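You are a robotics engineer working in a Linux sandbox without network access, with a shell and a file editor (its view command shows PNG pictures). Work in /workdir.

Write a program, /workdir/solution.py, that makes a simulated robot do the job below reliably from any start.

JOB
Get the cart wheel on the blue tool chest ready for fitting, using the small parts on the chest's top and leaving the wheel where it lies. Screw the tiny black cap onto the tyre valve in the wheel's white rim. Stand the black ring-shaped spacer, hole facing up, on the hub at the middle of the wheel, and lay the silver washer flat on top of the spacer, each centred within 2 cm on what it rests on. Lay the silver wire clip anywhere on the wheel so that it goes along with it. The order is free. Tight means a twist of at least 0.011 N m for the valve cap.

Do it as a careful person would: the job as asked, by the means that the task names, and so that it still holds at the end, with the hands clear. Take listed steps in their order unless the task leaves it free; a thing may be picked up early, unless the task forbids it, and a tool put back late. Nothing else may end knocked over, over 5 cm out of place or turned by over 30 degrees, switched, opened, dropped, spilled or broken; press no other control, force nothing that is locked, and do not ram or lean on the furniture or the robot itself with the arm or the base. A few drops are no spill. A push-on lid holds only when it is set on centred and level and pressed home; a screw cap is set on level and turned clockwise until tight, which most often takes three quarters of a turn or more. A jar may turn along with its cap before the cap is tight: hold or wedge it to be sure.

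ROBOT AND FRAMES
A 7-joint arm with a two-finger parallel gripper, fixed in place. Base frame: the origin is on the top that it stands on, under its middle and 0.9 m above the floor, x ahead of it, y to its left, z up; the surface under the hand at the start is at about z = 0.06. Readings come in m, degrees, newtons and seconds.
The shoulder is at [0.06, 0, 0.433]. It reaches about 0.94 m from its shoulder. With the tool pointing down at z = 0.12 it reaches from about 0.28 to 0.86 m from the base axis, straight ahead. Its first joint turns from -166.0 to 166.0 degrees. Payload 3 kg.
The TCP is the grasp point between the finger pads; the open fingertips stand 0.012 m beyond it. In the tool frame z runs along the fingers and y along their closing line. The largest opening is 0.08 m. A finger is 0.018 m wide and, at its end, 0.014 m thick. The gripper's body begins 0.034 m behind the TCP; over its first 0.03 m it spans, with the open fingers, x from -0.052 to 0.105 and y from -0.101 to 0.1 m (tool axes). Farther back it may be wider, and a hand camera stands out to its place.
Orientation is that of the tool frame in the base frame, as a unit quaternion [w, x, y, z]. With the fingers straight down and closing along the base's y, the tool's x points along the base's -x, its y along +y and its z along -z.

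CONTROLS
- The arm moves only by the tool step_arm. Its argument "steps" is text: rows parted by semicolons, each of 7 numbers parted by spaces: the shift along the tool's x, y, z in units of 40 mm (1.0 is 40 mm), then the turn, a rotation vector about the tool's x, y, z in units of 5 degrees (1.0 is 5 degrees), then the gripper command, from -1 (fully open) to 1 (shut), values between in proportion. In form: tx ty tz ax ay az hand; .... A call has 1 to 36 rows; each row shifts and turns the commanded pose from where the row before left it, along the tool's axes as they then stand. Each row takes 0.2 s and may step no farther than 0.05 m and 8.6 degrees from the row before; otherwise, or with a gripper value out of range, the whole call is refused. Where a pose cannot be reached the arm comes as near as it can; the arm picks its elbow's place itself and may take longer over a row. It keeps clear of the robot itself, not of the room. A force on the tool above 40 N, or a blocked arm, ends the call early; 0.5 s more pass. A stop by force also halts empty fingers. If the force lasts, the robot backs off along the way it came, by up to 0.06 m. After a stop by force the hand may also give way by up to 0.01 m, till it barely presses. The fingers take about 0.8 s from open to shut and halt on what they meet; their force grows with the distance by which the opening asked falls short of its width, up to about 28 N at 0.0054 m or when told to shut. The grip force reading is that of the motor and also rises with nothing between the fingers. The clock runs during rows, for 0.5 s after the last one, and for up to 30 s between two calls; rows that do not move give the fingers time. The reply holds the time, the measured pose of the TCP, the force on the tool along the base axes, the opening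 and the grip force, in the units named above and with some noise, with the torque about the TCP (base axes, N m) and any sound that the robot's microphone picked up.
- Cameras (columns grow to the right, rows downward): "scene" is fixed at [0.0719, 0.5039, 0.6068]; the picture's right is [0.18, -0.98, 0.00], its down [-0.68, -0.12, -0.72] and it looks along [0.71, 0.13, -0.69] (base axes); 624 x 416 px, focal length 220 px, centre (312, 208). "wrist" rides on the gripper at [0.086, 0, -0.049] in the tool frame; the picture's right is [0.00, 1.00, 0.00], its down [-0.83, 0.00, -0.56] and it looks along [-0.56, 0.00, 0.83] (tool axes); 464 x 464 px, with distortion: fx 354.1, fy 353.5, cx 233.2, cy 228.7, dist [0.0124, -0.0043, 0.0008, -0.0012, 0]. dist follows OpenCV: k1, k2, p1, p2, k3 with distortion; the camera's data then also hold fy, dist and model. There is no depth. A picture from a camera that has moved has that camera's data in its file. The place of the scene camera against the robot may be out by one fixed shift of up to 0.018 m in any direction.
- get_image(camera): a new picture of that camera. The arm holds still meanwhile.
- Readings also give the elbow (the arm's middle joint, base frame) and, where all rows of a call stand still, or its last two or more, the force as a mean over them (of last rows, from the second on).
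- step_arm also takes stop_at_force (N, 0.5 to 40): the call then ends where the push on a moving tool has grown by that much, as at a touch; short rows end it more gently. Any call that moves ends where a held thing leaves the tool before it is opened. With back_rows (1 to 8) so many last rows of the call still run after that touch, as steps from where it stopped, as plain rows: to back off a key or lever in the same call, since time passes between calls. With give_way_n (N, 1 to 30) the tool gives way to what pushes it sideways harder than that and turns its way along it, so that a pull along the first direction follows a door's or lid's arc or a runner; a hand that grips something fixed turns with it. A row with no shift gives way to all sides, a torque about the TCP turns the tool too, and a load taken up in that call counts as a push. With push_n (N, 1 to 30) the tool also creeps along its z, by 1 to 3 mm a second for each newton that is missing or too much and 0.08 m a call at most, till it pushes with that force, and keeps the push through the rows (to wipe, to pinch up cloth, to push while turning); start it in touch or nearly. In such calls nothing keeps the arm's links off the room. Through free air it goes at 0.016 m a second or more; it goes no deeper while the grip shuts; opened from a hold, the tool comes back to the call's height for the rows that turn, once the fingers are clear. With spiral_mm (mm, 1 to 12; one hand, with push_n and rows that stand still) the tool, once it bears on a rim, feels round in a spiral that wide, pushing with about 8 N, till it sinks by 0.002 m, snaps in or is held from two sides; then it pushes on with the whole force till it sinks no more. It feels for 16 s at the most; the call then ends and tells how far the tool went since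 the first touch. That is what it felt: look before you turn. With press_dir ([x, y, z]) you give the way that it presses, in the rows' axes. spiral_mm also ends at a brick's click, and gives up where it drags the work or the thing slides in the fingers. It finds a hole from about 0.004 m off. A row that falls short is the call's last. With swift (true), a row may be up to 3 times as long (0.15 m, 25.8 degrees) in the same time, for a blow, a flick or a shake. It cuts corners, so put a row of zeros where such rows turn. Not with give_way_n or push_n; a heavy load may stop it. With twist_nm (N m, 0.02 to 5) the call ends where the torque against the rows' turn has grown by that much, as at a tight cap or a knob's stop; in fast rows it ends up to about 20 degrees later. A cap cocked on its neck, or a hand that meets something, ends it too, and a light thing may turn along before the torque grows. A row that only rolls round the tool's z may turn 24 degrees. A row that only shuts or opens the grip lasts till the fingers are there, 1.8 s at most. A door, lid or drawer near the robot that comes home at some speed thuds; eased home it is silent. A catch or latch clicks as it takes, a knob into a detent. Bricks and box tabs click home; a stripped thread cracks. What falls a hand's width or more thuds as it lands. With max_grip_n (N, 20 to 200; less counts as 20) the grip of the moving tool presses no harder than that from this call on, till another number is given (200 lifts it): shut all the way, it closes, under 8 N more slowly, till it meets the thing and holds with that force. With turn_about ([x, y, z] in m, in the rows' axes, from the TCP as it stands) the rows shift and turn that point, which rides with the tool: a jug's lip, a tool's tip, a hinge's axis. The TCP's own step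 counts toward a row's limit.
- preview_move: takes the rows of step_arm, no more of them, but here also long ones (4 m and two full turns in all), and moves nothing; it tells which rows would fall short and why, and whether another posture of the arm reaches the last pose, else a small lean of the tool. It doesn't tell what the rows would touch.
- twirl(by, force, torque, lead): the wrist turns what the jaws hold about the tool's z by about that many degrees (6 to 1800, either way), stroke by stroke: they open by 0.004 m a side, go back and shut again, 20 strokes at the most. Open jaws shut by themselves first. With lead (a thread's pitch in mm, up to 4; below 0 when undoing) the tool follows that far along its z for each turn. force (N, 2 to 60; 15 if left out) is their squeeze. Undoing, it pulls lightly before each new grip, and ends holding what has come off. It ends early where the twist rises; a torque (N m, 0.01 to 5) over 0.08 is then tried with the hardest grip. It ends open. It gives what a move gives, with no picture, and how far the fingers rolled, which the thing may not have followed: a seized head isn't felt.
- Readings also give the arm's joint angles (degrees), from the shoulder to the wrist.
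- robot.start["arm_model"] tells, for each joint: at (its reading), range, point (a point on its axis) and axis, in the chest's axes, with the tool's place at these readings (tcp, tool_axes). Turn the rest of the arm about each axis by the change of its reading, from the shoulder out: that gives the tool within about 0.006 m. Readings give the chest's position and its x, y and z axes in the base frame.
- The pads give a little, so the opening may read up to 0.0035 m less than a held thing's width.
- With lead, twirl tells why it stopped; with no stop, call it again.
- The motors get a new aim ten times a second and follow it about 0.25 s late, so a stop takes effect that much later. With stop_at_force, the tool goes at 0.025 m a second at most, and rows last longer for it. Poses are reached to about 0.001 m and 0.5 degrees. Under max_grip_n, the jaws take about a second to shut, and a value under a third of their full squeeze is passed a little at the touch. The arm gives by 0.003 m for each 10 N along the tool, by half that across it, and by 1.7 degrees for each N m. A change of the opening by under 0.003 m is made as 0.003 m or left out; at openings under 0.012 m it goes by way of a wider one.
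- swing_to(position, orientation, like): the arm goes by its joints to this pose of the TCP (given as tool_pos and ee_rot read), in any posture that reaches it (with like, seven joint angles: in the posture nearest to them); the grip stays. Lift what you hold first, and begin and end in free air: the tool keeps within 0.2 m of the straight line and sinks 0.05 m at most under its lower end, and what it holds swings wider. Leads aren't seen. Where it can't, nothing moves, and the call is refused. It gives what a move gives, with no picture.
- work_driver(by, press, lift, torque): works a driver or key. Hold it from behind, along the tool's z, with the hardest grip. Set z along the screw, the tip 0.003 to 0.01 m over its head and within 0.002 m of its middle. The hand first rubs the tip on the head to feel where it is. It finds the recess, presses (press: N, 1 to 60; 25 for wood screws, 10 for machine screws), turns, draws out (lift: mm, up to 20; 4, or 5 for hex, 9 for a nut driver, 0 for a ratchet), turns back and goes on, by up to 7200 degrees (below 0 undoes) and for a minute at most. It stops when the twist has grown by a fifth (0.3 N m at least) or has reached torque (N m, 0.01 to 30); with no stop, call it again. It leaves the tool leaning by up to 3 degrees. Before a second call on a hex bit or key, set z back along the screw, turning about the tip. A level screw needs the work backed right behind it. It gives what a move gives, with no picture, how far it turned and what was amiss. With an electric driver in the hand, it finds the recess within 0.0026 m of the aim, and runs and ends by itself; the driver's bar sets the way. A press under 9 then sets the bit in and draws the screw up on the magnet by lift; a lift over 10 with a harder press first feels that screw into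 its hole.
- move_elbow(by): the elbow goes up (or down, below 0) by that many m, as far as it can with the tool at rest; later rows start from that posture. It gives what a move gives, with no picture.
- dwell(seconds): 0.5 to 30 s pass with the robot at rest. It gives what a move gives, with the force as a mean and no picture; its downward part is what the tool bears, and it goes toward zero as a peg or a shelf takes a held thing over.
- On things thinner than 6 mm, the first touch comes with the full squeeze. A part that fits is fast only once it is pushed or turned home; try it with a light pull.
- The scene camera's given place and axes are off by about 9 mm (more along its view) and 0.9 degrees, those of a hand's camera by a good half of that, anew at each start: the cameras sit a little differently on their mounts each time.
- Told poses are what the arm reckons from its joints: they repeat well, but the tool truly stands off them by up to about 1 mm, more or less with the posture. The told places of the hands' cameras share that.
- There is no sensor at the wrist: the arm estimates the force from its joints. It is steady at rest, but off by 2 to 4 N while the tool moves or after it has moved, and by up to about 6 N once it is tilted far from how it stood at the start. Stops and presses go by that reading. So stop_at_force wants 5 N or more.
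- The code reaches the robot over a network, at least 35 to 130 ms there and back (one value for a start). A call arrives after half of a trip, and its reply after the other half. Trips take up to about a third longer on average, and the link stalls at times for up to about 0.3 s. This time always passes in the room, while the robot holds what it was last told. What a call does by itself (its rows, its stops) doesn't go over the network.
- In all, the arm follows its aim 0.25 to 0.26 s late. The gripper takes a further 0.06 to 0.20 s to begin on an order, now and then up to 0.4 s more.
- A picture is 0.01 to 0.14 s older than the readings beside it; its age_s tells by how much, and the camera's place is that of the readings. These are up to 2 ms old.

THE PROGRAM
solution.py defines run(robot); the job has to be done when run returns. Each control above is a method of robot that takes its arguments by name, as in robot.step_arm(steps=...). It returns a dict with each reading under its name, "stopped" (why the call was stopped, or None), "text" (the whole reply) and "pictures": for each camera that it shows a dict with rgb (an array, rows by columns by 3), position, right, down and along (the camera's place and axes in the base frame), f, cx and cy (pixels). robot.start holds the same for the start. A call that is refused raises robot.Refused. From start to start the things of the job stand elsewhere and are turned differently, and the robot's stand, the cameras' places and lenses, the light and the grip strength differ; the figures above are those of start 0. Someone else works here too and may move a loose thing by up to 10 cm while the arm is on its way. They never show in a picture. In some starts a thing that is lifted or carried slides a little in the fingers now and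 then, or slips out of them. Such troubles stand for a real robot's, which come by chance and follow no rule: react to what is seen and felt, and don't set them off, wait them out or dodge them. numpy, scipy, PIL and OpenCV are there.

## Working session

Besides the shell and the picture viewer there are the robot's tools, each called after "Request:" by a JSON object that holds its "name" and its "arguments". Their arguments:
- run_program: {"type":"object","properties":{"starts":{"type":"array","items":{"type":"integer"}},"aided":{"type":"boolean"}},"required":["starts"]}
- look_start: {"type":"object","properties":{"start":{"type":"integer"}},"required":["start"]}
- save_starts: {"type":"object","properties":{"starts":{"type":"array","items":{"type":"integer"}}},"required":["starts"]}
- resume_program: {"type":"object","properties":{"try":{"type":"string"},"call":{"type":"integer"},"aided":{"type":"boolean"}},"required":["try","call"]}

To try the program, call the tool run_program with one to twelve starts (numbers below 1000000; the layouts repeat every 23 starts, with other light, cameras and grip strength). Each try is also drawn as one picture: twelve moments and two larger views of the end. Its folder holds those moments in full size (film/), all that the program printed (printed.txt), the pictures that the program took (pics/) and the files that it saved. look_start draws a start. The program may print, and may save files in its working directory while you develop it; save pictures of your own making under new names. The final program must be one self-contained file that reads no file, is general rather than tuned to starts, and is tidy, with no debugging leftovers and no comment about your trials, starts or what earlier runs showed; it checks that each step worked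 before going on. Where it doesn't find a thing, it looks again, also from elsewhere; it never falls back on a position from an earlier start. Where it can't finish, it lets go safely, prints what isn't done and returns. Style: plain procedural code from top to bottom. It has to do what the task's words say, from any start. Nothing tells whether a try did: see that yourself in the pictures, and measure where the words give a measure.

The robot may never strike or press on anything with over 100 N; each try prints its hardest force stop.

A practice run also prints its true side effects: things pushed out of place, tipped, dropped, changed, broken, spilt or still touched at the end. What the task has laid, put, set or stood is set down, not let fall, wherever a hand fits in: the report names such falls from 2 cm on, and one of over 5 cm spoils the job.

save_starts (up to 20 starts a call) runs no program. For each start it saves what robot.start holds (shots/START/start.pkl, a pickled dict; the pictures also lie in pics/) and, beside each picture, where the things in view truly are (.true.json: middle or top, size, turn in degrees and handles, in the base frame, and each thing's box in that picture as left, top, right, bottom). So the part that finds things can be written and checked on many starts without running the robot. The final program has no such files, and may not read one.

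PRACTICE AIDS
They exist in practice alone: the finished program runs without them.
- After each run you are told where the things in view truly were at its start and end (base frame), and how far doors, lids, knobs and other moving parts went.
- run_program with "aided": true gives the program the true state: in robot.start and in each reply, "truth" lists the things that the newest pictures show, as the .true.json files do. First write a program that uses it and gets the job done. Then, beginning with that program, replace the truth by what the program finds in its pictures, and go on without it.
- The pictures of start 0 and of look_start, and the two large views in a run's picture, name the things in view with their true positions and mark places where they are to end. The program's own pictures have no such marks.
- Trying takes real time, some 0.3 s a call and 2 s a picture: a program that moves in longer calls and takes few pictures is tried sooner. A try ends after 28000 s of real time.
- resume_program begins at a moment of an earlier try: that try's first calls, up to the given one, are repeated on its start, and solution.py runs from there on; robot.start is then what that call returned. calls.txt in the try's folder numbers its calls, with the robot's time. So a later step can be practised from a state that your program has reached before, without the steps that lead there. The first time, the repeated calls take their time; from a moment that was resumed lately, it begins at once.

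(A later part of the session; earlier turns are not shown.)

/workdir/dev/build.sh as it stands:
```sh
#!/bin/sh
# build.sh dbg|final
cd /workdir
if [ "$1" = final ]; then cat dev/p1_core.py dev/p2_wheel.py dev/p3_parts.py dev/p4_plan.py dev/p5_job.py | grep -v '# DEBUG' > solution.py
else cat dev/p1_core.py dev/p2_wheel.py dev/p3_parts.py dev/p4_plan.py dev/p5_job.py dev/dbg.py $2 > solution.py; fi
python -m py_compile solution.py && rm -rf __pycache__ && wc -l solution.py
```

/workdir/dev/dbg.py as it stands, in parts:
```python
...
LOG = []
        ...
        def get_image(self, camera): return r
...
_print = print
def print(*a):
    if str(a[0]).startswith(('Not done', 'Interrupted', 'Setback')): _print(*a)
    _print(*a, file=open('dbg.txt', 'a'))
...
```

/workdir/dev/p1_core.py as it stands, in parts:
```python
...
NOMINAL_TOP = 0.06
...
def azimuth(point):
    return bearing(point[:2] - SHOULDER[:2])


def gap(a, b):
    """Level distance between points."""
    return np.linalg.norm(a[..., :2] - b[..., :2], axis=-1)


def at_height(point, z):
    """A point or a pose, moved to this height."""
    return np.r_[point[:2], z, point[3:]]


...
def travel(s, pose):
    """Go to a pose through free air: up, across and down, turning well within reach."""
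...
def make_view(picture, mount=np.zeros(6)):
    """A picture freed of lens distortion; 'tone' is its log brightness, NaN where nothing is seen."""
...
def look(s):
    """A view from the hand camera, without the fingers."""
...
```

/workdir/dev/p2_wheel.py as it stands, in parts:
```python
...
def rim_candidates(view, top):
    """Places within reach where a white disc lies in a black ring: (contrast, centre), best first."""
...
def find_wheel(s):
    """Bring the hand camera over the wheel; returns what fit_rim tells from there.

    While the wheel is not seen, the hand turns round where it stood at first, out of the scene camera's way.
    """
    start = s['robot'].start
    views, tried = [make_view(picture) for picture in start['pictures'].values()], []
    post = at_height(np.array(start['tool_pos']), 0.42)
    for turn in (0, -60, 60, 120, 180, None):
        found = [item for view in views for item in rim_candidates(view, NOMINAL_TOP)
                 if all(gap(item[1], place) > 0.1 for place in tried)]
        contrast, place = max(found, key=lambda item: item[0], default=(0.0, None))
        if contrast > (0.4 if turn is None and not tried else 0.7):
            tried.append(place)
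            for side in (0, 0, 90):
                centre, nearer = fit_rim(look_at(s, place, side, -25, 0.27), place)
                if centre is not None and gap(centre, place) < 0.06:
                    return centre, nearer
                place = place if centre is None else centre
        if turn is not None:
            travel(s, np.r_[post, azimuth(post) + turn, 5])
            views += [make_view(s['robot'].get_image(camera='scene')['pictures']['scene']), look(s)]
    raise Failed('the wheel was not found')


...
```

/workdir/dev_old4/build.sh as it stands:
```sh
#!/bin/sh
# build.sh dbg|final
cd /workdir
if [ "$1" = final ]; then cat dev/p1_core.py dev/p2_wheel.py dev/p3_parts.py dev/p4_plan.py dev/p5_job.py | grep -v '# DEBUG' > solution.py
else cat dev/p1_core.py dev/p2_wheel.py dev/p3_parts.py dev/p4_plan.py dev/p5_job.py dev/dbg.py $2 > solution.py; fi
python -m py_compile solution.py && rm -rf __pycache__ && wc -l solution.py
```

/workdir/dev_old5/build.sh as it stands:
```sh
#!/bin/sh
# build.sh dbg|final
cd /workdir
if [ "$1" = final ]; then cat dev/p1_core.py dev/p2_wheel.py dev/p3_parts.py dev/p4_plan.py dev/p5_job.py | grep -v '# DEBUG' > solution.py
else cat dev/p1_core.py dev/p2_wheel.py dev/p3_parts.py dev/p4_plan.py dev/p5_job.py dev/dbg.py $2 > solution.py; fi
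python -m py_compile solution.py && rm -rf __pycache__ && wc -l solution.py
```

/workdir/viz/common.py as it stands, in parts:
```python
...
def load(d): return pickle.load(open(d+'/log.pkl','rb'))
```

View /workdir/viz/m.png

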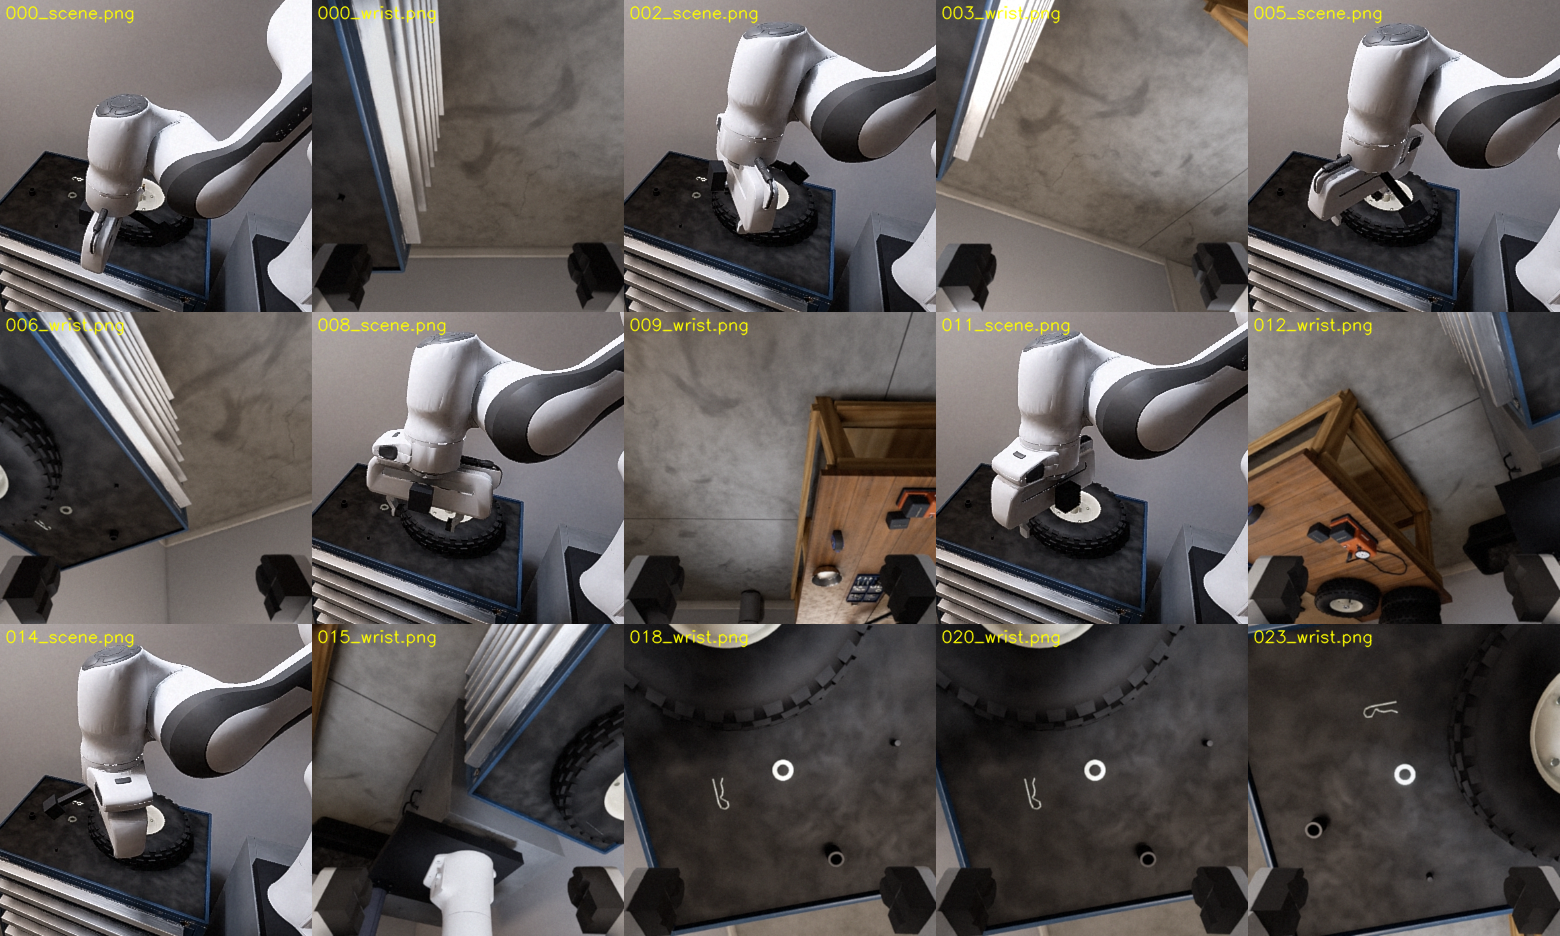

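```bash
cd /workdir && python - <<'E'
import pickle,numpy as np
np.set_printoptions(precision=2,suppress=True)
for k in range(23):
    st=pickle.load(open(f'shots/{k}/start.pkl','rb'))
    p=st['pictures']['scene']
    print(k,np.array(st['tool_pos']),np.array(p['position']),np.array(p['along']),round(p['f']))
E
```

```text
0 [0.43 0.28 0.37] [0.07 0.5  0.61] [ 0.71  0.13 -0.69] 220
1 [0.4  0.3  0.29] [0.42 0.63 0.61] [ 0.6  -0.69 -0.41] 242
2 [0.17 0.44 0.37] [0.39 0.65 0.75] [-0.18 -0.08 -0.98] 236
3 [0.26 0.41 0.29] [0.4  0.63 0.6 ] [ 0.08 -0.51 -0.86] 280
4 [0.5  0.1  0.39] [0.06 0.63 0.76] [ 0.18 -0.61 -0.77] 260
5 [0.55 0.05 0.35] [0.41 0.63 0.6 ] [ 0.37 -0.55 -0.75] 261
6 [0.43 0.36 0.33] [0.23 0.64 0.6 ] [ 0.48 -0.37 -0.8 ] 323
7 [0.45 0.33 0.32] [0.08 0.64 0.61] [ 0.82 -0.26 -0.51] 288
8 [ 0.47 -0.11  0.29] [0.07 0.64 0.6 ] [ 0.73 -0.31 -0.61] 286
9 [0.23 0.43 0.3 ] [0.4  0.63 0.6 ] [-0.08 -0.5  -0.86] 311
10 [ 0.43 -0.26  0.39] [0.41 0.48 0.77] [ 0.48 -0.66 -0.58] 275
11 [0.12 0.42 0.36] [0.39 0.63 0.6 ] [-0.3  -0.56 -0.77] 209
12 [0.18 0.36 0.33] [0.39 0.64 0.75] [-0.19 -0.25 -0.95] 252
13 [ 0.48 -0.09  0.33] [0.4  0.48 0.76] [ 0.14 -0.6  -0.79] 292
14 [ 0.03 -0.49  0.35] [ 0.39 -0.65  0.75] [-0.31  0.07 -0.95] 260
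15 [ 0.48 -0.1   0.32] [0.05 0.48 0.76] [ 0.07 -0.59 -0.8 ] 249
16 [0.3  0.31 0.39] [0.07 0.49 0.6 ] [ 0.55 -0.37 -0.75] 315
17 [0.47 0.3  0.33] [0.07 0.49 0.6 ] [ 0.58 -0.18 -0.79] 242
18 [ 0.48 -0.06  0.35] [0.24 0.49 0.61] [ 0.74 -0.4  -0.54] 238
19 [0.45 0.34 0.35] [0.07 0.64 0.6 ] [ 0.53 -0.43 -0.73] 273
20 [ 0.24 -0.39  0.32] [ 0.39 -0.64  0.59] [-0.21  0.33 -0.92] 242
21 [0.45 0.31 0.37] [0.07 0.49 0.76] [ 0.55 -0.29 -0.79] 277
22 [ 0.47 -0.01  0.37] [0.23 0.63 0.77] [ 0.33 -0.59 -0.73] 317
```

```bash
cd /workdir && cat runs/037_start251/pics/000_scene.json | head -c 600; echo; python - <<'E'
import re
p='dev/p2_wheel.py'; t=open(p).read()
t=t.replace("""    While the wheel is not seen, the hand turns round where it stood at first, out of the scene camera's way.
""","""    While the wheel is not seen, the hand looks round from high up, out of the scene camera's way.
""")
t=t.replace("post = at_height(np.array(start['tool_pos']), 0.42)","post = at_height(np.array(start['tool_pos']), 0.65)")
t=t.replace("for turn in (0, -60, 60, 120, 180, None):","for turn in (0, -55, -105, 50, 100, 150, 200, None):")
t=t.replace("travel(s, np.r_[post, azimuth(post) + turn, 5])","travel(s, np.r_[post, azimuth(post) + turn, 0.0])")
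open(p,'w').write(t)
E
cat > dev/x11.py <<'E'

def _run(robot):
    s = {'robot': robot, 'reading': robot.start, 'aim': None, 'opening': 0.08, 'mount': np.zeros(6),
         'top': NOMINAL_TOP, 'parts': {}, 'done': set(), 'trouble': {}, 'blocked': [], 'held': None,
         'before': None, 'capped': False, 'tight': False, 'rolled': 0.0}
    post = at_height(np.array(robot.start['tool_pos']), 0.65)
    out = []
    wheel = None
    for turn in (0, -55, -105, 50, 100, 150, 200):
        travel(s, np.r_[post, azimuth(post) + turn, 0.0])
        r = robot.get_image(camera='scene')
        out.append(('s', turn, rim_candidates(make_view(r['pictures']['scene']), NOMINAL_TOP)))
        out.append(('w', turn, rim_candidates(look(s), NOMINAL_TOP)))
        for t in r['truth'] + LOG[-1]['truth']:
            if t['name'] == 'cart wheel': wheel = np.array(t['centre'])
    for cam in 'sw':
        _print(cam, 'true', [round(max([c for c, p in f if gap(p, wheel) < 0.06], default=0), 1) for k, t, f in out if k == cam],
               'false', round(max([c for k, t, f in out if k == cam for c, p in f if gap(p, wheel) >= 0.06], default=0), 2))
    centre, nearer = find_wheel(s)
    _print('found', round(float(gap(centre, wheel)), 3))
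E
sh dev/build.sh dbg dev/x11.py
```

```text
{"position": [0.4102, 0.6265, 0.7661], "right": [-0.9178, -0.3971, 0.0], "down": [-0.2187, 0.5054, -0.8347], "along": [0.3315, -0.7661, -0.5507], "f": 294.2, "cx": 312.0, "cy": 208.0, "age_s": 0.099}
1491 solution.py
```

Request:
{"name": "run_program", "arguments": {"starts": [251,231,232,233,234,238,240,241,242,244,245,250], "aided": true}}

```text
start 251: the program ran to its end; ended at 37 s after 26 calls; force stops 0; side effects: none; picture: runs/038_start251/film.png
truly, at the start (base frame, m): cart wheel middle [0.494, -0.139, 0.103], turned -100.0 degrees; wheel spacer middle [0.856, -0.069, 0.071], turned 77.0 degrees; axle washer middle [0.719, -0.12, 0.061], turned 86.0 degrees; valve cap middle [0.71, 0.04, 0.066], turned 90.0 degrees
truly, at the end (base frame, m): cart wheel middle [0.494, -0.139, 0.103], turned -100.0 degrees; wheel spacer middle [0.856, -0.069, 0.071], turned 77.0 degrees; axle washer middle [0.719, -0.12, 0.061], turned 86.0 degrees; axle clip middle [0.736, -0.213, 0.061], turned 90.0 degrees; top tool chest drawer middle [0.6, -0.01, -0.03], slid to 0.0 (shut 0.0, open 0.375)
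truly, parts that move: top tool chest drawer slides from 0 (shut) to 375 (open) mm: 0 at the start, 0 to 0 on the way, 0 at the end
s true [1.2, 1.2, 1.2, 1.2, 1.2, 1.2, 1.2] false 0
w true [0, 0, 1.1, 0, 0, 0, 1.2] false 0.3
found 0.003

start 231: the program ran to its end; ended at 30 s after 23 calls; force stops 0; side effects: none; picture: runs/038_start231/film.png
truly, at the start (base frame, m): cart wheel middle [0.486, -0.048, 0.103], turned -7.0 degrees; wheel spacer middle [0.842, 0.04, 0.071], turned 118.0 degrees; axle washer middle [0.841, -0.089, 0.061], turned -155.0 degrees; axle clip middle [0.736, -0.213, 0.061], turned 90.0 degrees
truly, at the end (base frame, m): cart wheel middle [0.486, -0.048, 0.103], turned -7.0 degrees; wheel spacer middle [0.842, 0.04, 0.071], turned 118.0 degrees; valve cap middle [0.71, 0.04, 0.066], turned 90.0 degrees; top tool chest drawer middle [0.6, -0.01, -0.03], slid to 0.0 (shut 0.0, open 0.375)
truly, parts that move: top tool chest drawer slides from 0 (shut) to 375 (open) mm: 0 at the start, 0 to 0 on the way, 0 at the end
s true [1.2, 1.2, 1.2, 1.2, 1.2, 1.2, 1.2] false 0
w true [0, 0, 0, 0.8, 0.8, 0.8, 0] false 0.27
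found 0.005

start 232: the program ran to its end; ended at 35 s after 25 calls; force stops 0; side effects: none; picture: runs/038_start232/film.png
truly, at the start (base frame, m): cart wheel middle [0.438, 0.354, 0.103], turned 135.0 degrees; wheel spacer middle [0.523, 0.711, 0.071], turned 43.0 degrees; axle washer middle [0.677, 0.591, 0.061], turned 53.0 degrees; axle clip middle [0.671, 0.441, 0.061], turned 135.0 degrees
truly, at the end (base frame, m): cart wheel middle [0.438, 0.354, 0.103], turned 135.0 degrees; wheel spacer middle [0.523, 0.711, 0.071], turned 43.0 degrees; axle washer middle [0.677, 0.591, 0.061], turned 53.0 degrees; axle clip middle [0.671, 0.441, 0.061], turned 135.0 degrees; valve cap middle [0.474, 0.601, 0.066], turned 135.0 degrees; top tool chest drawer middle [0.432, 0.488, -0.03], slid to 0.0 (shut 0.0, open 0.375)
truly, parts that move: top tool chest drawer slides from 0 (shut) to 375 (open) mm: 0 at the start, 0 to 0 on the way, 0 at the end
s true [1.4, 1.4, 1.4, 1.4, 1.4, 1.4, 1.4] false 0.31
w true [1.0, 1.2, 1.2, 0, 0, 0, 0] false 0
found 0.005

start 233: the program ran to its end; ended at 30 s after 23 calls; force stops 0; side effects: none; picture: runs/038_start233/film.png
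truly, at the start (base frame, m): cart wheel middle [0.422, 0.308, 0.103], turned 108.0 degrees; wheel spacer middle [0.62, 0.558, 0.071], turned 144.0 degrees; axle washer middle [0.69, 0.41, 0.061], turned 146.0 degrees; axle clip middle [0.671, 0.441, 0.061], turned 135.0 degrees
truly, at the end (base frame, m): cart wheel middle [0.422, 0.308, 0.103], turned 108.0 degrees; wheel spacer middle [0.62, 0.558, 0.071], turned 144.0 degrees; axle washer middle [0.69, 0.41, 0.061], turned 146.0 degrees; axle clip middle [0.671, 0.441, 0.061], turned 135.0 degrees; valve cap middle [0.474, 0.601, 0.066], turned 135.0 degrees; top tool chest drawer middle [0.432, 0.488, -0.03], slid to 0.0 (shut 0.0, open 0.375)
truly, parts that move: top tool chest drawer slides from 0 (shut) to 375 (open) mm: 0 at the start, 0 to 0 on the way, 0 at the end
s true [1.2, 1.2, 1.2, 1.2, 1.2, 1.2, 1.2] false 0
w true [0, 0, 0, 0.8, 0.8, 0.8, 0] false 0
found 0.002

start 234: the program ran to its end; ended at 30 s after 23 calls; force stops 0; side effects: none; picture: runs/038_start234/film.png
truly, at the start (base frame, m): cart wheel middle [0.455, 0.207, 0.103], turned 70.0 degrees; wheel spacer middle [0.765, 0.256, 0.071], turned -48.0 degrees; axle washer middle [0.799, 0.146, 0.061], turned -7.0 degrees; axle clip middle [0.736, 0.037, 0.061], turned 90.0 degrees
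truly, at the end (base frame, m): cart wheel middle [0.455, 0.207, 0.103], turned 70.0 degrees; wheel spacer middle [0.765, 0.256, 0.071], turned -48.0 degrees; axle washer middle [0.799, 0.146, 0.061], turned -7.0 degrees; valve cap middle [0.71, 0.29, 0.066], turned 90.0 degrees; top tool chest drawer middle [0.6, 0.24, -0.03], slid to 0.0 (shut 0.0, open 0.375)
truly, parts that move: top tool chest drawer slides from 0 (shut) to 375 (open) mm: 0 at the start, 0 to 0 on the way, 0 at the end
s true [1.1, 1.1, 1.1, 1.1, 1.1, 1.1, 1.1] false 0.31
w true [0, 0, 0, 1.0, 1.0, 1.1, 0] false 0
found 0.005

start 238: the program ran to its end; ended at 32 s after 23 calls; force stops 0; side effects: none; picture: runs/038_start238/film.png
truly, at the start (base frame, m): cart wheel middle [0.452, 0.213, 0.103], turned 32.0 degrees; wheel spacer middle [0.611, 0.516, 0.071], turned -64.0 degrees; axle washer middle [0.672, 0.436, 0.061], turned 68.0 degrees; axle clip middle [0.707, 0.405, 0.061], turned 135.0 degrees; top tool chest drawer middle [0.467, 0.452, -0.03], slid to 0.0 (shut 0.0, open 0.375)
truly, at the end (base frame, m): cart wheel middle [0.452, 0.213, 0.103], turned 32.0 degrees; wheel spacer middle [0.611, 0.516, 0.071], turned -64.0 degrees; axle washer middle [0.672, 0.436, 0.061], turned 68.0 degrees; top tool chest drawer middle [0.467, 0.452, -0.03], slid to 0.0 (shut 0.0, open 0.375)
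truly, parts that move: top tool chest drawer slides from 0 (shut) to 375 (open) mm: 0 at the start, 0 to 0 on the way, 0 at the end
s true [1.4, 1.4, 1.4, 1.4, 1.4, 1.4, 1.4] false 0
w true [0, 0.9, 1.3, 0, 0, 1.0, 1.3] false 0.37
found 0.004

start 240: the program ran to its end; ended at 33 s after 25 calls; force stops 0; side effects: none; picture: runs/038_start240/film.png
truly, at the start (base frame, m): cart wheel middle [0.519, -0.082, 0.103], turned -2.0 degrees; wheel spacer middle [0.839, 0.033, 0.071], turned 166.0 degrees; axle washer middle [0.808, -0.081, 0.061], turned -24.0 degrees; axle clip middle [0.736, -0.213, 0.061], turned 90.0 degrees
truly, at the end (base frame, m): cart wheel middle [0.519, -0.082, 0.103], turned -2.0 degrees; wheel spacer middle [0.839, 0.033, 0.071], turned 166.0 degrees; axle washer middle [0.808, -0.081, 0.061], turned -24.0 degrees; axle clip middle [0.736, -0.213, 0.061], turned 90.0 degrees; top tool chest drawer middle [0.6, -0.01, -0.03], slid to 0.0 (shut 0.0, open 0.375)
truly, parts that move: top tool chest drawer slides from 0 (shut) to 375 (open) mm: 0 at the start, 0 to 0 on the way, 0 at the end
s true [1.3, 1.3, 1.3, 1.3, 1.3, 1.3, 1.3] false 0
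w true [0.3, 0, 0, 0.9, 0.9, 0.9, 0] false 0.28
found 0.005

start 241: the program ran to its end; ended at 33 s after 24 calls; force stops 0; side effects: none; picture: runs/038_start241/film.png
truly, at the start (base frame, m): cart wheel middle [0.402, 0.286, 0.103], turned 63.0 degrees; wheel spacer middle [0.626, 0.549, 0.071], turned 159.0 degrees; axle washer middle [0.666, 0.512, 0.061], turned 42.0 degrees; axle clip middle [0.707, 0.405, 0.061], turned 135.0 degrees; valve cap middle [0.509, 0.566, 0.066], turned 135.0 degrees
truly, at the end (base frame, m): cart wheel middle [0.402, 0.286, 0.103], turned 63.0 degrees; wheel spacer middle [0.626, 0.549, 0.071], turned 159.0 degrees; axle washer middle [0.666, 0.512, 0.061], turned 42.0 degrees; axle clip middle [0.707, 0.405, 0.061], turned 135.0 degrees; valve cap middle [0.509, 0.566, 0.066], turned 135.0 degrees; top tool chest drawer middle [0.467, 0.452, -0.03], slid to 0.0 (shut 0.0, open 0.375)
truly, parts that move: top tool chest drawer slides from 0 (shut) to 375 (open) mm: 0 at the start, 0 to 0 on the way, 0 at the end
s true [1.1, 1.1, 1.1, 1.1, 1.1, 1.1, 1.1] false 0.33
w true [0, 0.4, 1.0, 0, 0, 0, 1.1] false 0.3
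found 0.001

start 242: the program ran to its end; ended at 35 s after 25 calls; force stops 0; side effects: none; picture: runs/038_start242/film.png
truly, at the start (base frame, m): cart wheel middle [0.438, 0.354, 0.103], turned 135.0 degrees; wheel spacer middle [0.639, 0.596, 0.071], turned -168.0 degrees; axle washer middle [0.681, 0.523, 0.061], turned 23.0 degrees; axle clip middle [0.671, 0.441, 0.061], turned 135.0 degrees
truly, at the end (base frame, m): cart wheel middle [0.438, 0.354, 0.103], turned 135.0 degrees; wheel spacer middle [0.639, 0.596, 0.071], turned -168.0 degrees; axle washer middle [0.681, 0.523, 0.061], turned 23.0 degrees; axle clip middle [0.671, 0.441, 0.061], turned 135.0 degrees; top tool chest drawer middle [0.432, 0.488, -0.03], slid to 0.0 (shut 0.0, open 0.375)
truly, parts that move: top tool chest drawer slides from 0 (shut) to 375 (open) mm: 0 at the start, 0 to 0 on the way, 0 at the end
s true [1.2, 1.2, 1.2, 1.2, 1.2, 1.2, 1.2] false 0.4
w true [1.0, 1.0, 0.4, 0.9, 0, 0, 0] false 0.41
found 0.004

start 244: the program ran to its end; ended at 32 s after 23 calls; force stops 0; side effects: none; picture: runs/038_start244/film.png
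truly, at the start (base frame, m): cart wheel middle [0.279, -0.398, 0.103], turned 18.0 degrees; wheel spacer middle [0.616, -0.527, 0.071], turned -14.0 degrees; axle washer middle [0.472, -0.574, 0.061], turned 43.0 degrees; axle clip middle [0.44, -0.672, 0.061], turned 45.0 degrees
truly, at the end (base frame, m): cart wheel middle [0.279, -0.398, 0.103], turned 18.0 degrees; axle washer middle [0.472, -0.574, 0.061], turned 43.0 degrees; top tool chest drawer middle [0.488, -0.432, -0.03], slid to 0.0 (shut 0.0, open 0.375)
truly, parts that move: top tool chest drawer slides from 0 (shut) to 375 (open) mm: 0 at the start, 0 to 0 on the way, 0 at the end
s true [1.2, 1.2, 1.2, 1.2, 1.2, 1.2, 1.2] false 0
w true [0, 0, 0, 0.8, 0.9, 1.0, 1.0] false 0.31
found 0.002

start 245: the program ran to its end; ended at 31 s after 23 calls; force stops 0; side effects: none; picture: runs/038_start245/film.png
truly, at the start (base frame, m): cart wheel middle [0.439, -0.176, 0.103], turned 85.0 degrees; wheel spacer middle [0.732, -0.076, 0.071], turned -90.0 degrees; axle washer middle [0.778, -0.234, 0.061], turned -177.0 degrees; axle clip middle [0.736, -0.213, 0.061], turned 90.0 degrees
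truly, at the end (base frame, m): cart wheel middle [0.439, -0.176, 0.103], turned 85.0 degrees; wheel spacer middle [0.732, -0.076, 0.071], turned -90.0 degrees; axle clip middle [0.736, -0.213, 0.061], turned 90.0 degrees; top tool chest drawer middle [0.6, -0.01, -0.03], slid to 0.0 (shut 0.0, open 0.375)
truly, parts that move: top tool chest drawer slides from 0 (shut) to 375 (open) mm: 0 at the start, 0 to 0 on the way, 0 at the end
s true [1.3, 1.3, 1.3, 1.3, 1.3, 1.3, 1.3] false 0
w true [0, 0, 0, 0.9, 0.9, 0.9, 0.5] false 0.34
found 0.001

start 250: the program ran to its end; ended at 39 s after 26 calls; force stops 0; side effects: none; picture: runs/038_start250/film.png
truly, at the start (base frame, m): cart wheel middle [0.24, -0.425, 0.103], turned -126.0 degrees; wheel spacer middle [0.513, -0.597, 0.071], turned 157.0 degrees; axle washer middle [0.421, -0.565, 0.061], turned 125.0 degrees; axle clip middle [0.37, -0.672, 0.061], turned 45.0 degrees
truly, at the end (base frame, m): cart wheel middle [0.24, -0.425, 0.103], turned -126.0 degrees; wheel spacer middle [0.513, -0.597, 0.071], turned 157.0 degrees; axle washer middle [0.421, -0.565, 0.061], turned 125.0 degrees; axle clip middle [0.37, -0.672, 0.061], turned 45.0 degrees; top tool chest drawer middle [0.417, -0.432, -0.03], slid to 0.0 (shut 0.0, open 0.375)
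truly, parts that move: top tool chest drawer slides from 0 (shut) to 375 (open) mm: 0 at the start, 0 to 0 on the way, 0 at the end
s true [1.1, 1.1, 1.1, 1.1, 1.1, 1.1, 1.1] false 0
w true [0, 0.8, 1.3, 0, 0, 0, 1.3] false 0.38
found 0.003
```

```bash
cd /workdir && sed -i 's/if contrast > (0.4 if turn is None and not tried else 0.7):/if contrast > (0.5 if turn is None and not tried else 0.7):/' dev/p2_wheel.py && sh dev/build.sh dbg
```

```text
1471 solution.py
```

Request:
{"name": "run_program", "arguments": {"starts": [251,232,253,254,255,256,257,258,259,260,261,262], "aided": true}}

```text
start 251: the program ran to its end; ended at 409 s after 152 calls; force stops 0; side effects: none; picture: runs/039_start251/film.png
truly, at the start (base frame, m): cart wheel middle [0.494, -0.139, 0.103], turned -100.0 degrees; wheel spacer middle [0.856, -0.069, 0.071], turned 77.0 degrees; axle washer middle [0.719, -0.12, 0.061], turned 86.0 degrees; valve cap middle [0.71, 0.04, 0.066], turned 90.0 degrees
truly, at the end (base frame, m): cart wheel middle [0.494, -0.139, 0.103], turned -100.0 degrees; wheel spacer middle [0.494, -0.138, 0.154], turned 77.0 degrees; axle washer middle [0.496, -0.137, 0.166], turned 86.0 degrees; axle clip middle [0.609, -0.178, 0.146], turned -17.0 degrees; valve cap middle [0.485, -0.19, 0.132], turned 74.0 degrees; top tool chest drawer middle [0.6, -0.01, -0.03], slid to 0.0 (shut 0.0, open 0.375); second tool chest drawer middle [0.6, -0.01, -0.126], slid to 0.0 (shut 0.0, open 0.375)
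truly, parts that move: top tool chest drawer slides from 0 (shut) to 375 (open) mm: 0 at the start, 0 to 0 on the way, 0 at the end; second tool chest drawer slides from 0 (shut) to 375 (open) mm: 0 at the start, 0 to 0 on the way, 0 at the end; third tool chest drawer slides from 0 (shut) to 375 (open) mm: 0 at the start, 0 to 0 on the way, 0 at the end; fourth tool chest drawer slides from 0 (shut) to 375 (open) mm: 0 at the start, 0 to 0 on the way, 0 at the end

start 232: the program ran to its end; ended at 448 s after 169 calls; force stops 0; side effects: none; picture: runs/039_start232/film.png
truly, at the start (base frame, m): cart wheel middle [0.438, 0.354, 0.103], turned 135.0 degrees; wheel spacer middle [0.523, 0.711, 0.071], turned 43.0 degrees; axle washer middle [0.677, 0.591, 0.061], turned 53.0 degrees; axle clip middle [0.671, 0.441, 0.061], turned 135.0 degrees
truly, at the end (base frame, m): cart wheel middle [0.438, 0.353, 0.103], turned 135.0 degrees; wheel spacer middle [0.439, 0.354, 0.154], turned 37.0 degrees; axle washer middle [0.438, 0.354, 0.166], turned 54.0 degrees; axle clip middle [0.554, 0.393, 0.146], turned 20.0 degrees; valve cap middle [0.401, 0.39, 0.132], turned 117.0 degrees; top tool chest drawer middle [0.432, 0.488, -0.03], slid to 0.0 (shut 0.0, open 0.375)
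truly, parts that move: top tool chest drawer slides from 0 (shut) to 375 (open) mm: 0 at the start, 0 to 0 on the way, 0 at the end

start 253: the program ran to its end; ended at 444 s after 154 calls; force stops 0; side effects: none; picture: runs/039_start253/film.png
truly, at the start (base frame, m): cart wheel middle [0.485, 0.277, 0.103], turned -176.0 degrees; wheel spacer middle [0.589, 0.564, 0.071], turned 98.0 degrees; axle washer middle [0.647, 0.538, 0.061], turned 131.0 degrees; axle clip middle [0.742, 0.441, 0.061], turned 135.0 degrees; top tool chest drawer middle [0.502, 0.488, -0.03], slid to 0.0 (shut 0.0, open 0.375)
truly, at the end (base frame, m): cart wheel middle [0.485, 0.277, 0.103], turned -176.0 degrees; wheel spacer middle [0.486, 0.277, 0.154], turned 97.0 degrees; axle washer middle [0.486, 0.276, 0.166], turned 132.0 degrees; axle clip middle [0.591, 0.338, 0.146], turned 33.0 degrees; valve cap middle [0.433, 0.273, 0.132], turned 134.0 degrees; top tool chest drawer middle [0.502, 0.488, -0.03], slid to 0.0 (shut 0.0, open 0.375); second tool chest drawer middle [0.502, 0.488, -0.126], slid to 0.0 (shut 0.0, open 0.375)
truly, parts that move: top tool chest drawer slides from 0 (shut) to 375 (open) mm: 0 at the start, 0 to 0 on the way, 0 at the end; second tool chest drawer slides from 0 (shut) to 375 (open) mm: 0 at the start, 0 to 0 on the way, 0 at the end; third tool chest drawer slides from 0 (shut) to 375 (open) mm: 0 at the start, 0 to 0 on the way, 0 at the end; fourth tool chest drawer slides from 0 (shut) to 375 (open) mm: 0 at the start, 0 to 0 on the way, 0 at the end

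start 254: the program ran to its end; ended at 420 s after 152 calls; force stops 0; side effects: none; picture: runs/039_start254/film.png
truly, at the start (base frame, m): cart wheel middle [0.486, -0.048, 0.103], turned -7.0 degrees; wheel spacer middle [0.842, 0.04, 0.071], turned 118.0 degrees; axle washer middle [0.841, -0.089, 0.061], turned -155.0 degrees; valve cap middle [0.71, 0.04, 0.066], turned 90.0 degrees
truly, at the end (base frame, m): cart wheel middle [0.486, -0.048, 0.103], turned -7.0 degrees; wheel spacer middle [0.486, -0.047, 0.154], turned 117.0 degrees; axle washer middle [0.487, -0.046, 0.166], turned -165.0 degrees; axle clip middle [0.585, -0.119, 0.146], turned -34.0 degrees; valve cap middle [0.538, -0.054, 0.132], turned 43.0 degrees; top tool chest drawer middle [0.6, -0.01, -0.03], slid to 0.0 (shut 0.0, open 0.375); second tool chest drawer middle [0.6, -0.01, -0.126], slid to 0.0 (shut 0.0, open 0.375)
truly, parts that move: top tool chest drawer slides from 0 (shut) to 375 (open) mm: 0 at the start, 0 to 0 on the way, 0 at the end; second tool chest drawer slides from 0 (shut) to 375 (open) mm: 0 at the start, 0 to 0 on the way, 0 at the end; third tool chest drawer slides from 0 (shut) to 375 (open) mm: 0 at the start, 0 to 0 on the way, 0 at the end; fourth tool chest drawer slides from 0 (shut) to 375 (open) mm: 0 at the start, 0 to 0 on the way, 0 at the end

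start 255: the program ran to its end; ended at 463 s after 168 calls; force stops 0; side effects: none; picture: runs/039_start255/film.png
truly, at the start (base frame, m): cart wheel middle [0.438, 0.354, 0.103], turned 135.0 degrees; wheel spacer middle [0.523, 0.711, 0.071], turned 43.0 degrees; axle washer middle [0.677, 0.591, 0.061], turned 53.0 degrees; axle clip middle [0.671, 0.441, 0.061], turned 135.0 degrees; top tool chest drawer middle [0.432, 0.488, -0.03], slid to 0.0 (shut 0.0, open 0.375)
truly, at the end (base frame, m): cart wheel middle [0.438, 0.354, 0.103], turned 135.0 degrees; wheel spacer middle [0.439, 0.354, 0.154], turned 42.0 degrees; axle washer middle [0.438, 0.356, 0.166], turned 54.0 degrees; axle clip middle [0.555, 0.391, 0.146], turned 20.0 degrees; valve cap middle [0.401, 0.39, 0.132], turned 134.0 degrees; top tool chest drawer middle [0.432, 0.488, -0.03], slid to 0.0 (shut 0.0, open 0.375); second tool chest drawer middle [0.432, 0.488, -0.126], slid to 0.0 (shut 0.0, open 0.375)
truly, parts that move: top tool chest drawer slides from 0 (shut) to 375 (open) mm: 0 at the start, 0 to 0 on the way, 0 at the end; second tool chest drawer slides from 0 (shut) to 375 (open) mm: 0 at the start, 0 to 0 on the way, 0 at the end; third tool chest drawer slides from 0 (shut) to 375 (open) mm: 0 at the start, 0 to 0 on the way, 0 at the end; fourth tool chest drawer slides from 0 (shut) to 375 (open) mm: 0 at the start, 0 to 0 on the way, 0 at the end

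start 256: the program ran to its end; ended at 573 s after 232 calls; force stops 0; side effects: none; picture: runs/039_start256/film.png
truly, at the start (base frame, m): cart wheel middle [0.422, 0.308, 0.103], turned 108.0 degrees; wheel spacer middle [0.62, 0.558, 0.071], turned 144.0 degrees; axle washer middle [0.69, 0.41, 0.061], turned 146.0 degrees; axle clip middle [0.671, 0.441, 0.061], turned 135.0 degrees; top tool chest drawer middle [0.432, 0.488, -0.03], slid to 0.0 (shut 0.0, open 0.375); valve cap middle [0.474, 0.601, 0.066], turned 135.0 degrees
truly, at the end (base frame, m): cart wheel middle [0.422, 0.307, 0.103], turned 108.0 degrees; wheel spacer middle [0.422, 0.307, 0.154], turned 144.0 degrees; axle washer middle [0.422, 0.307, 0.166], turned 130.0 degrees; axle clip middle [0.532, 0.361, 0.146], turned 28.0 degrees; valve cap middle [0.406, 0.357, 0.132], turned 116.0 degrees; top tool chest drawer middle [0.432, 0.488, -0.03], slid to 0.0 (shut 0.0, open 0.375)
truly, parts that move: top tool chest drawer slides from 0 (shut) to 375 (open) mm: 0 at the start, 0 to 0 on the way, 0 at the end
Setback with the washer: it is not in the fingers.
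Setback with the washer: a move was stopped in row 5: the held thing left the tool.

start 257: the program ran to its end; ended at 391 s after 145 calls; force stops 0; side effects: none; picture: runs/039_start257/film.png
truly, at the start (base frame, m): cart wheel middle [0.455, 0.207, 0.103], turned 70.0 degrees; wheel spacer middle [0.765, 0.256, 0.071], turned -48.0 degrees; axle washer middle [0.799, 0.146, 0.061], turned -7.0 degrees; axle clip middle [0.736, 0.037, 0.061], turned 90.0 degrees
truly, at the end (base frame, m): cart wheel middle [0.455, 0.207, 0.103], turned 70.0 degrees; wheel spacer middle [0.456, 0.207, 0.154], turned -48.0 degrees; axle washer middle [0.453, 0.203, 0.166], turned -19.0 degrees; axle clip middle [0.557, 0.14, 0.146], turned -32.0 degrees; valve cap middle [0.473, 0.256, 0.132], turned 88.0 degrees; top tool chest drawer middle [0.6, 0.24, -0.03], slid to 0.0 (shut 0.0, open 0.375); second tool chest drawer middle [0.6, 0.24, -0.126], slid to 0.0 (shut 0.0, open 0.375)
truly, parts that move: top tool chest drawer slides from 0 (shut) to 375 (open) mm: 0 at the start, 0 to 0 on the way, 0 at the end; second tool chest drawer slides from 0 (shut) to 375 (open) mm: 0 at the start, 0 to 0 on the way, 0 at the end; third tool chest drawer slides from 0 (shut) to 375 (open) mm: 0 at the start, 0 to 0 on the way, 0 at the end; fourth tool chest drawer slides from 0 (shut) to 375 (open) mm: 0 at the start, 0 to 0 on the way, 0 at the end
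Setback with the washer: it is not in the fingers.

start 258: the program ran to its end; ended at 501 s after 182 calls; force stops 0; side effects: none; picture: runs/039_start258/film.png
truly, at the start (base frame, m): cart wheel middle [0.436, 0.327, 0.103], turned 140.0 degrees; wheel spacer middle [0.542, 0.548, 0.071], turned -33.0 degrees; axle washer middle [0.651, 0.561, 0.061], turned 41.0 degrees; axle clip middle [0.742, 0.441, 0.061], turned 135.0 degrees; valve cap middle [0.544, 0.601, 0.066], turned 135.0 degrees; top tool chest drawer middle [0.502, 0.488, -0.03], slid to 0.0 (shut 0.0, open 0.375)
truly, at the end (base frame, m): cart wheel middle [0.436, 0.327, 0.103], turned 140.0 degrees; wheel spacer middle [0.435, 0.327, 0.154], turned -32.0 degrees; axle washer middle [0.436, 0.328, 0.166], turned 21.0 degrees; axle clip middle [0.552, 0.367, 0.146], turned 20.0 degrees; valve cap middle [0.396, 0.361, 0.132], turned 135.0 degrees; top tool chest drawer middle [0.502, 0.488, -0.03], slid to 0.0 (shut 0.0, open 0.375); second tool chest drawer middle [0.502, 0.488, -0.126], slid to 0.0 (shut 0.0, open 0.375)
truly, parts that move: top tool chest drawer slides from 0 (shut) to 375 (open) mm: 0 at the start, 0 to 0 on the way, 0 at the end; second tool chest drawer slides from 0 (shut) to 375 (open) mm: 0 at the start, 0 to 0 on the way, 0 at the end; third tool chest drawer slides from 0 (shut) to 375 (open) mm: 0 at the start, 0 to 0 on the way, 0 at the end; fourth tool chest drawer slides from 0 (shut) to 375 (open) mm: 0 at the start, 0 to 0 on the way, 0 at the end
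Setback with the washer: a move was stopped in row 2: the held thing left the tool.

start 259: the program ran to its end; ended at 384 s after 152 calls; force stops 0; side effects: none; picture: runs/039_start259/film.png
truly, at the start (base frame, m): cart wheel middle [0.405, 0.313, 0.103], turned -24.0 degrees; wheel spacer middle [0.568, 0.562, 0.071], turned -101.0 degrees; axle washer middle [0.628, 0.478, 0.061], turned 15.0 degrees; axle clip middle [0.707, 0.405, 0.061], turned 135.0 degrees
truly, at the end (base frame, m): cart wheel middle [0.405, 0.313, 0.103], turned -24.0 degrees; wheel spacer middle [0.404, 0.313, 0.154], turned -102.0 degrees; axle washer middle [0.405, 0.314, 0.166], turned 18.0 degrees; axle clip middle [0.522, 0.344, 0.146], turned 16.0 degrees; valve cap middle [0.452, 0.292, 0.132], turned 134.0 degrees; top tool chest drawer middle [0.467, 0.452, -0.03], slid to 0.0 (shut 0.0, open 0.375); second tool chest drawer middle [0.467, 0.452, -0.126], slid to 0.0 (shut 0.0, open 0.375)
truly, parts that move: top tool chest drawer slides from 0 (shut) to 375 (open) mm: 0 at the start, 0 to 0 on the way, 0 at the end; second tool chest drawer slides from 0 (shut) to 375 (open) mm: 0 at the start, 0 to 0 on the way, 0 at the end; third tool chest drawer slides from 0 (shut) to 375 (open) mm: 0 at the start, 0 to 0 on the way, 0 at the end; fourth tool chest drawer slides from 0 (shut) to 375 (open) mm: 0 at the start, 0 to 0 on the way, 0 at the end

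start 260: the program ran to its end; ended at 600 s after 238 calls; force stops 0; side effects: spacer tipped; picture: runs/039_start260/film.png
truly, at the start (base frame, m): cart wheel middle [0.513, 0.288, 0.103], turned 47.0 degrees; wheel spacer middle [0.537, 0.55, 0.071], turned -46.0 degrees; axle washer middle [0.671, 0.576, 0.061], turned 37.0 degrees; axle clip middle [0.707, 0.405, 0.061], turned 135.0 degrees; valve cap middle [0.509, 0.566, 0.066], turned 135.0 degrees
truly, at the end (base frame, m): cart wheel middle [0.513, 0.288, 0.103], turned 47.0 degrees; wheel spacer middle [0.513, 0.289, 0.154], turned 137.0 degrees; axle washer middle [0.514, 0.29, 0.166], turned 21.0 degrees; axle clip middle [0.62, 0.347, 0.146], turned 30.0 degrees; valve cap middle [0.549, 0.326, 0.132], turned 149.0 degrees; top tool chest drawer middle [0.467, 0.452, -0.03], slid to 0.0 (shut 0.0, open 0.375); second tool chest drawer middle [0.467, 0.452, -0.126], slid to 0.0 (shut 0.0, open 0.375)
truly, parts that move: top tool chest drawer slides from 0 (shut) to 375 (open) mm: 0 at the start, 0 to 0 on the way, 0 at the end; second tool chest drawer slides from 0 (shut) to 375 (open) mm: 0 at the start, 0 to 0 on the way, 0 at the end; third tool chest drawer slides from 0 (shut) to 375 (open) mm: 0 at the start, 0 to 0 on the way, 0 at the end; fourth tool chest drawer slides from 0 (shut) to 375 (open) mm: 0 at the start, 0 to 0 on the way, 0 at the end
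Setback with the spacer: a move was stopped in row 6: the held thing left the tool.

start 261: the program ran to its end; ended at 438 s after 153 calls; force stops 0; side effects: none; picture: runs/039_start261/film.png
truly, at the start (base frame, m): cart wheel middle [0.452, 0.213, 0.103], turned 32.0 degrees; wheel spacer middle [0.611, 0.516, 0.071], turned -64.0 degrees; axle washer middle [0.672, 0.436, 0.061], turned 68.0 degrees; axle clip middle [0.707, 0.405, 0.061], turned 135.0 degrees
truly, at the end (base frame, m): cart wheel middle [0.452, 0.213, 0.103], turned 32.0 degrees; wheel spacer middle [0.451, 0.213, 0.154], turned -65.0 degrees; axle washer middle [0.452, 0.214, 0.166], turned 63.0 degrees; axle clip middle [0.552, 0.283, 0.146], turned 37.0 degrees; valve cap middle [0.496, 0.24, 0.132], turned 134.0 degrees
truly, parts that move: top tool chest drawer slides from 0 (shut) to 375 (open) mm: 0 at the start, 0 to 0 on the way, 0 at the end

start 262: the program ran to its end; ended at 424 s after 148 calls; force stops 0; side effects: none; picture: runs/039_start262/film.png
truly, at the start (base frame, m): cart wheel middle [0.45, 0.26, 0.103], turned -88.0 degrees; wheel spacer middle [0.514, 0.612, 0.071], turned 166.0 degrees; axle washer middle [0.588, 0.507, 0.061], turned -27.0 degrees; axle clip middle [0.707, 0.405, 0.061], turned 135.0 degrees
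truly, at the end (base frame, m): cart wheel middle [0.449, 0.26, 0.103], turned -88.0 degrees; wheel spacer middle [0.451, 0.26, 0.154], turned 166.0 degrees; axle washer middle [0.452, 0.261, 0.166], turned -25.0 degrees; axle clip middle [0.558, 0.316, 0.146], turned 29.0 degrees; valve cap middle [0.451, 0.208, 0.132], turned 134.0 degrees; top tool chest drawer middle [0.467, 0.452, -0.03], slid to 0.0 (shut 0.0, open 0.375); second tool chest drawer middle [0.467, 0.452, -0.126], slid to 0.0 (shut 0.0, open 0.375)
truly, parts that move: top tool chest drawer slides from 0 (shut) to 375 (open) mm: 0 at the start, 0 to 0 on the way, 0 at the end; second tool chest drawer slides from 0 (shut) to 375 (open) mm: 0 at the start, 0 to 0 on the way, 0 at the end; third tool chest drawer slides from 0 (shut) to 375 (open) mm: 0 at the start, 0 to 0 on the way, 0 at the end; fourth tool chest drawer slides from 0 (shut) to 375 (open) mm: 0 at the start, 0 to 0 on the way, 0 at the end
```

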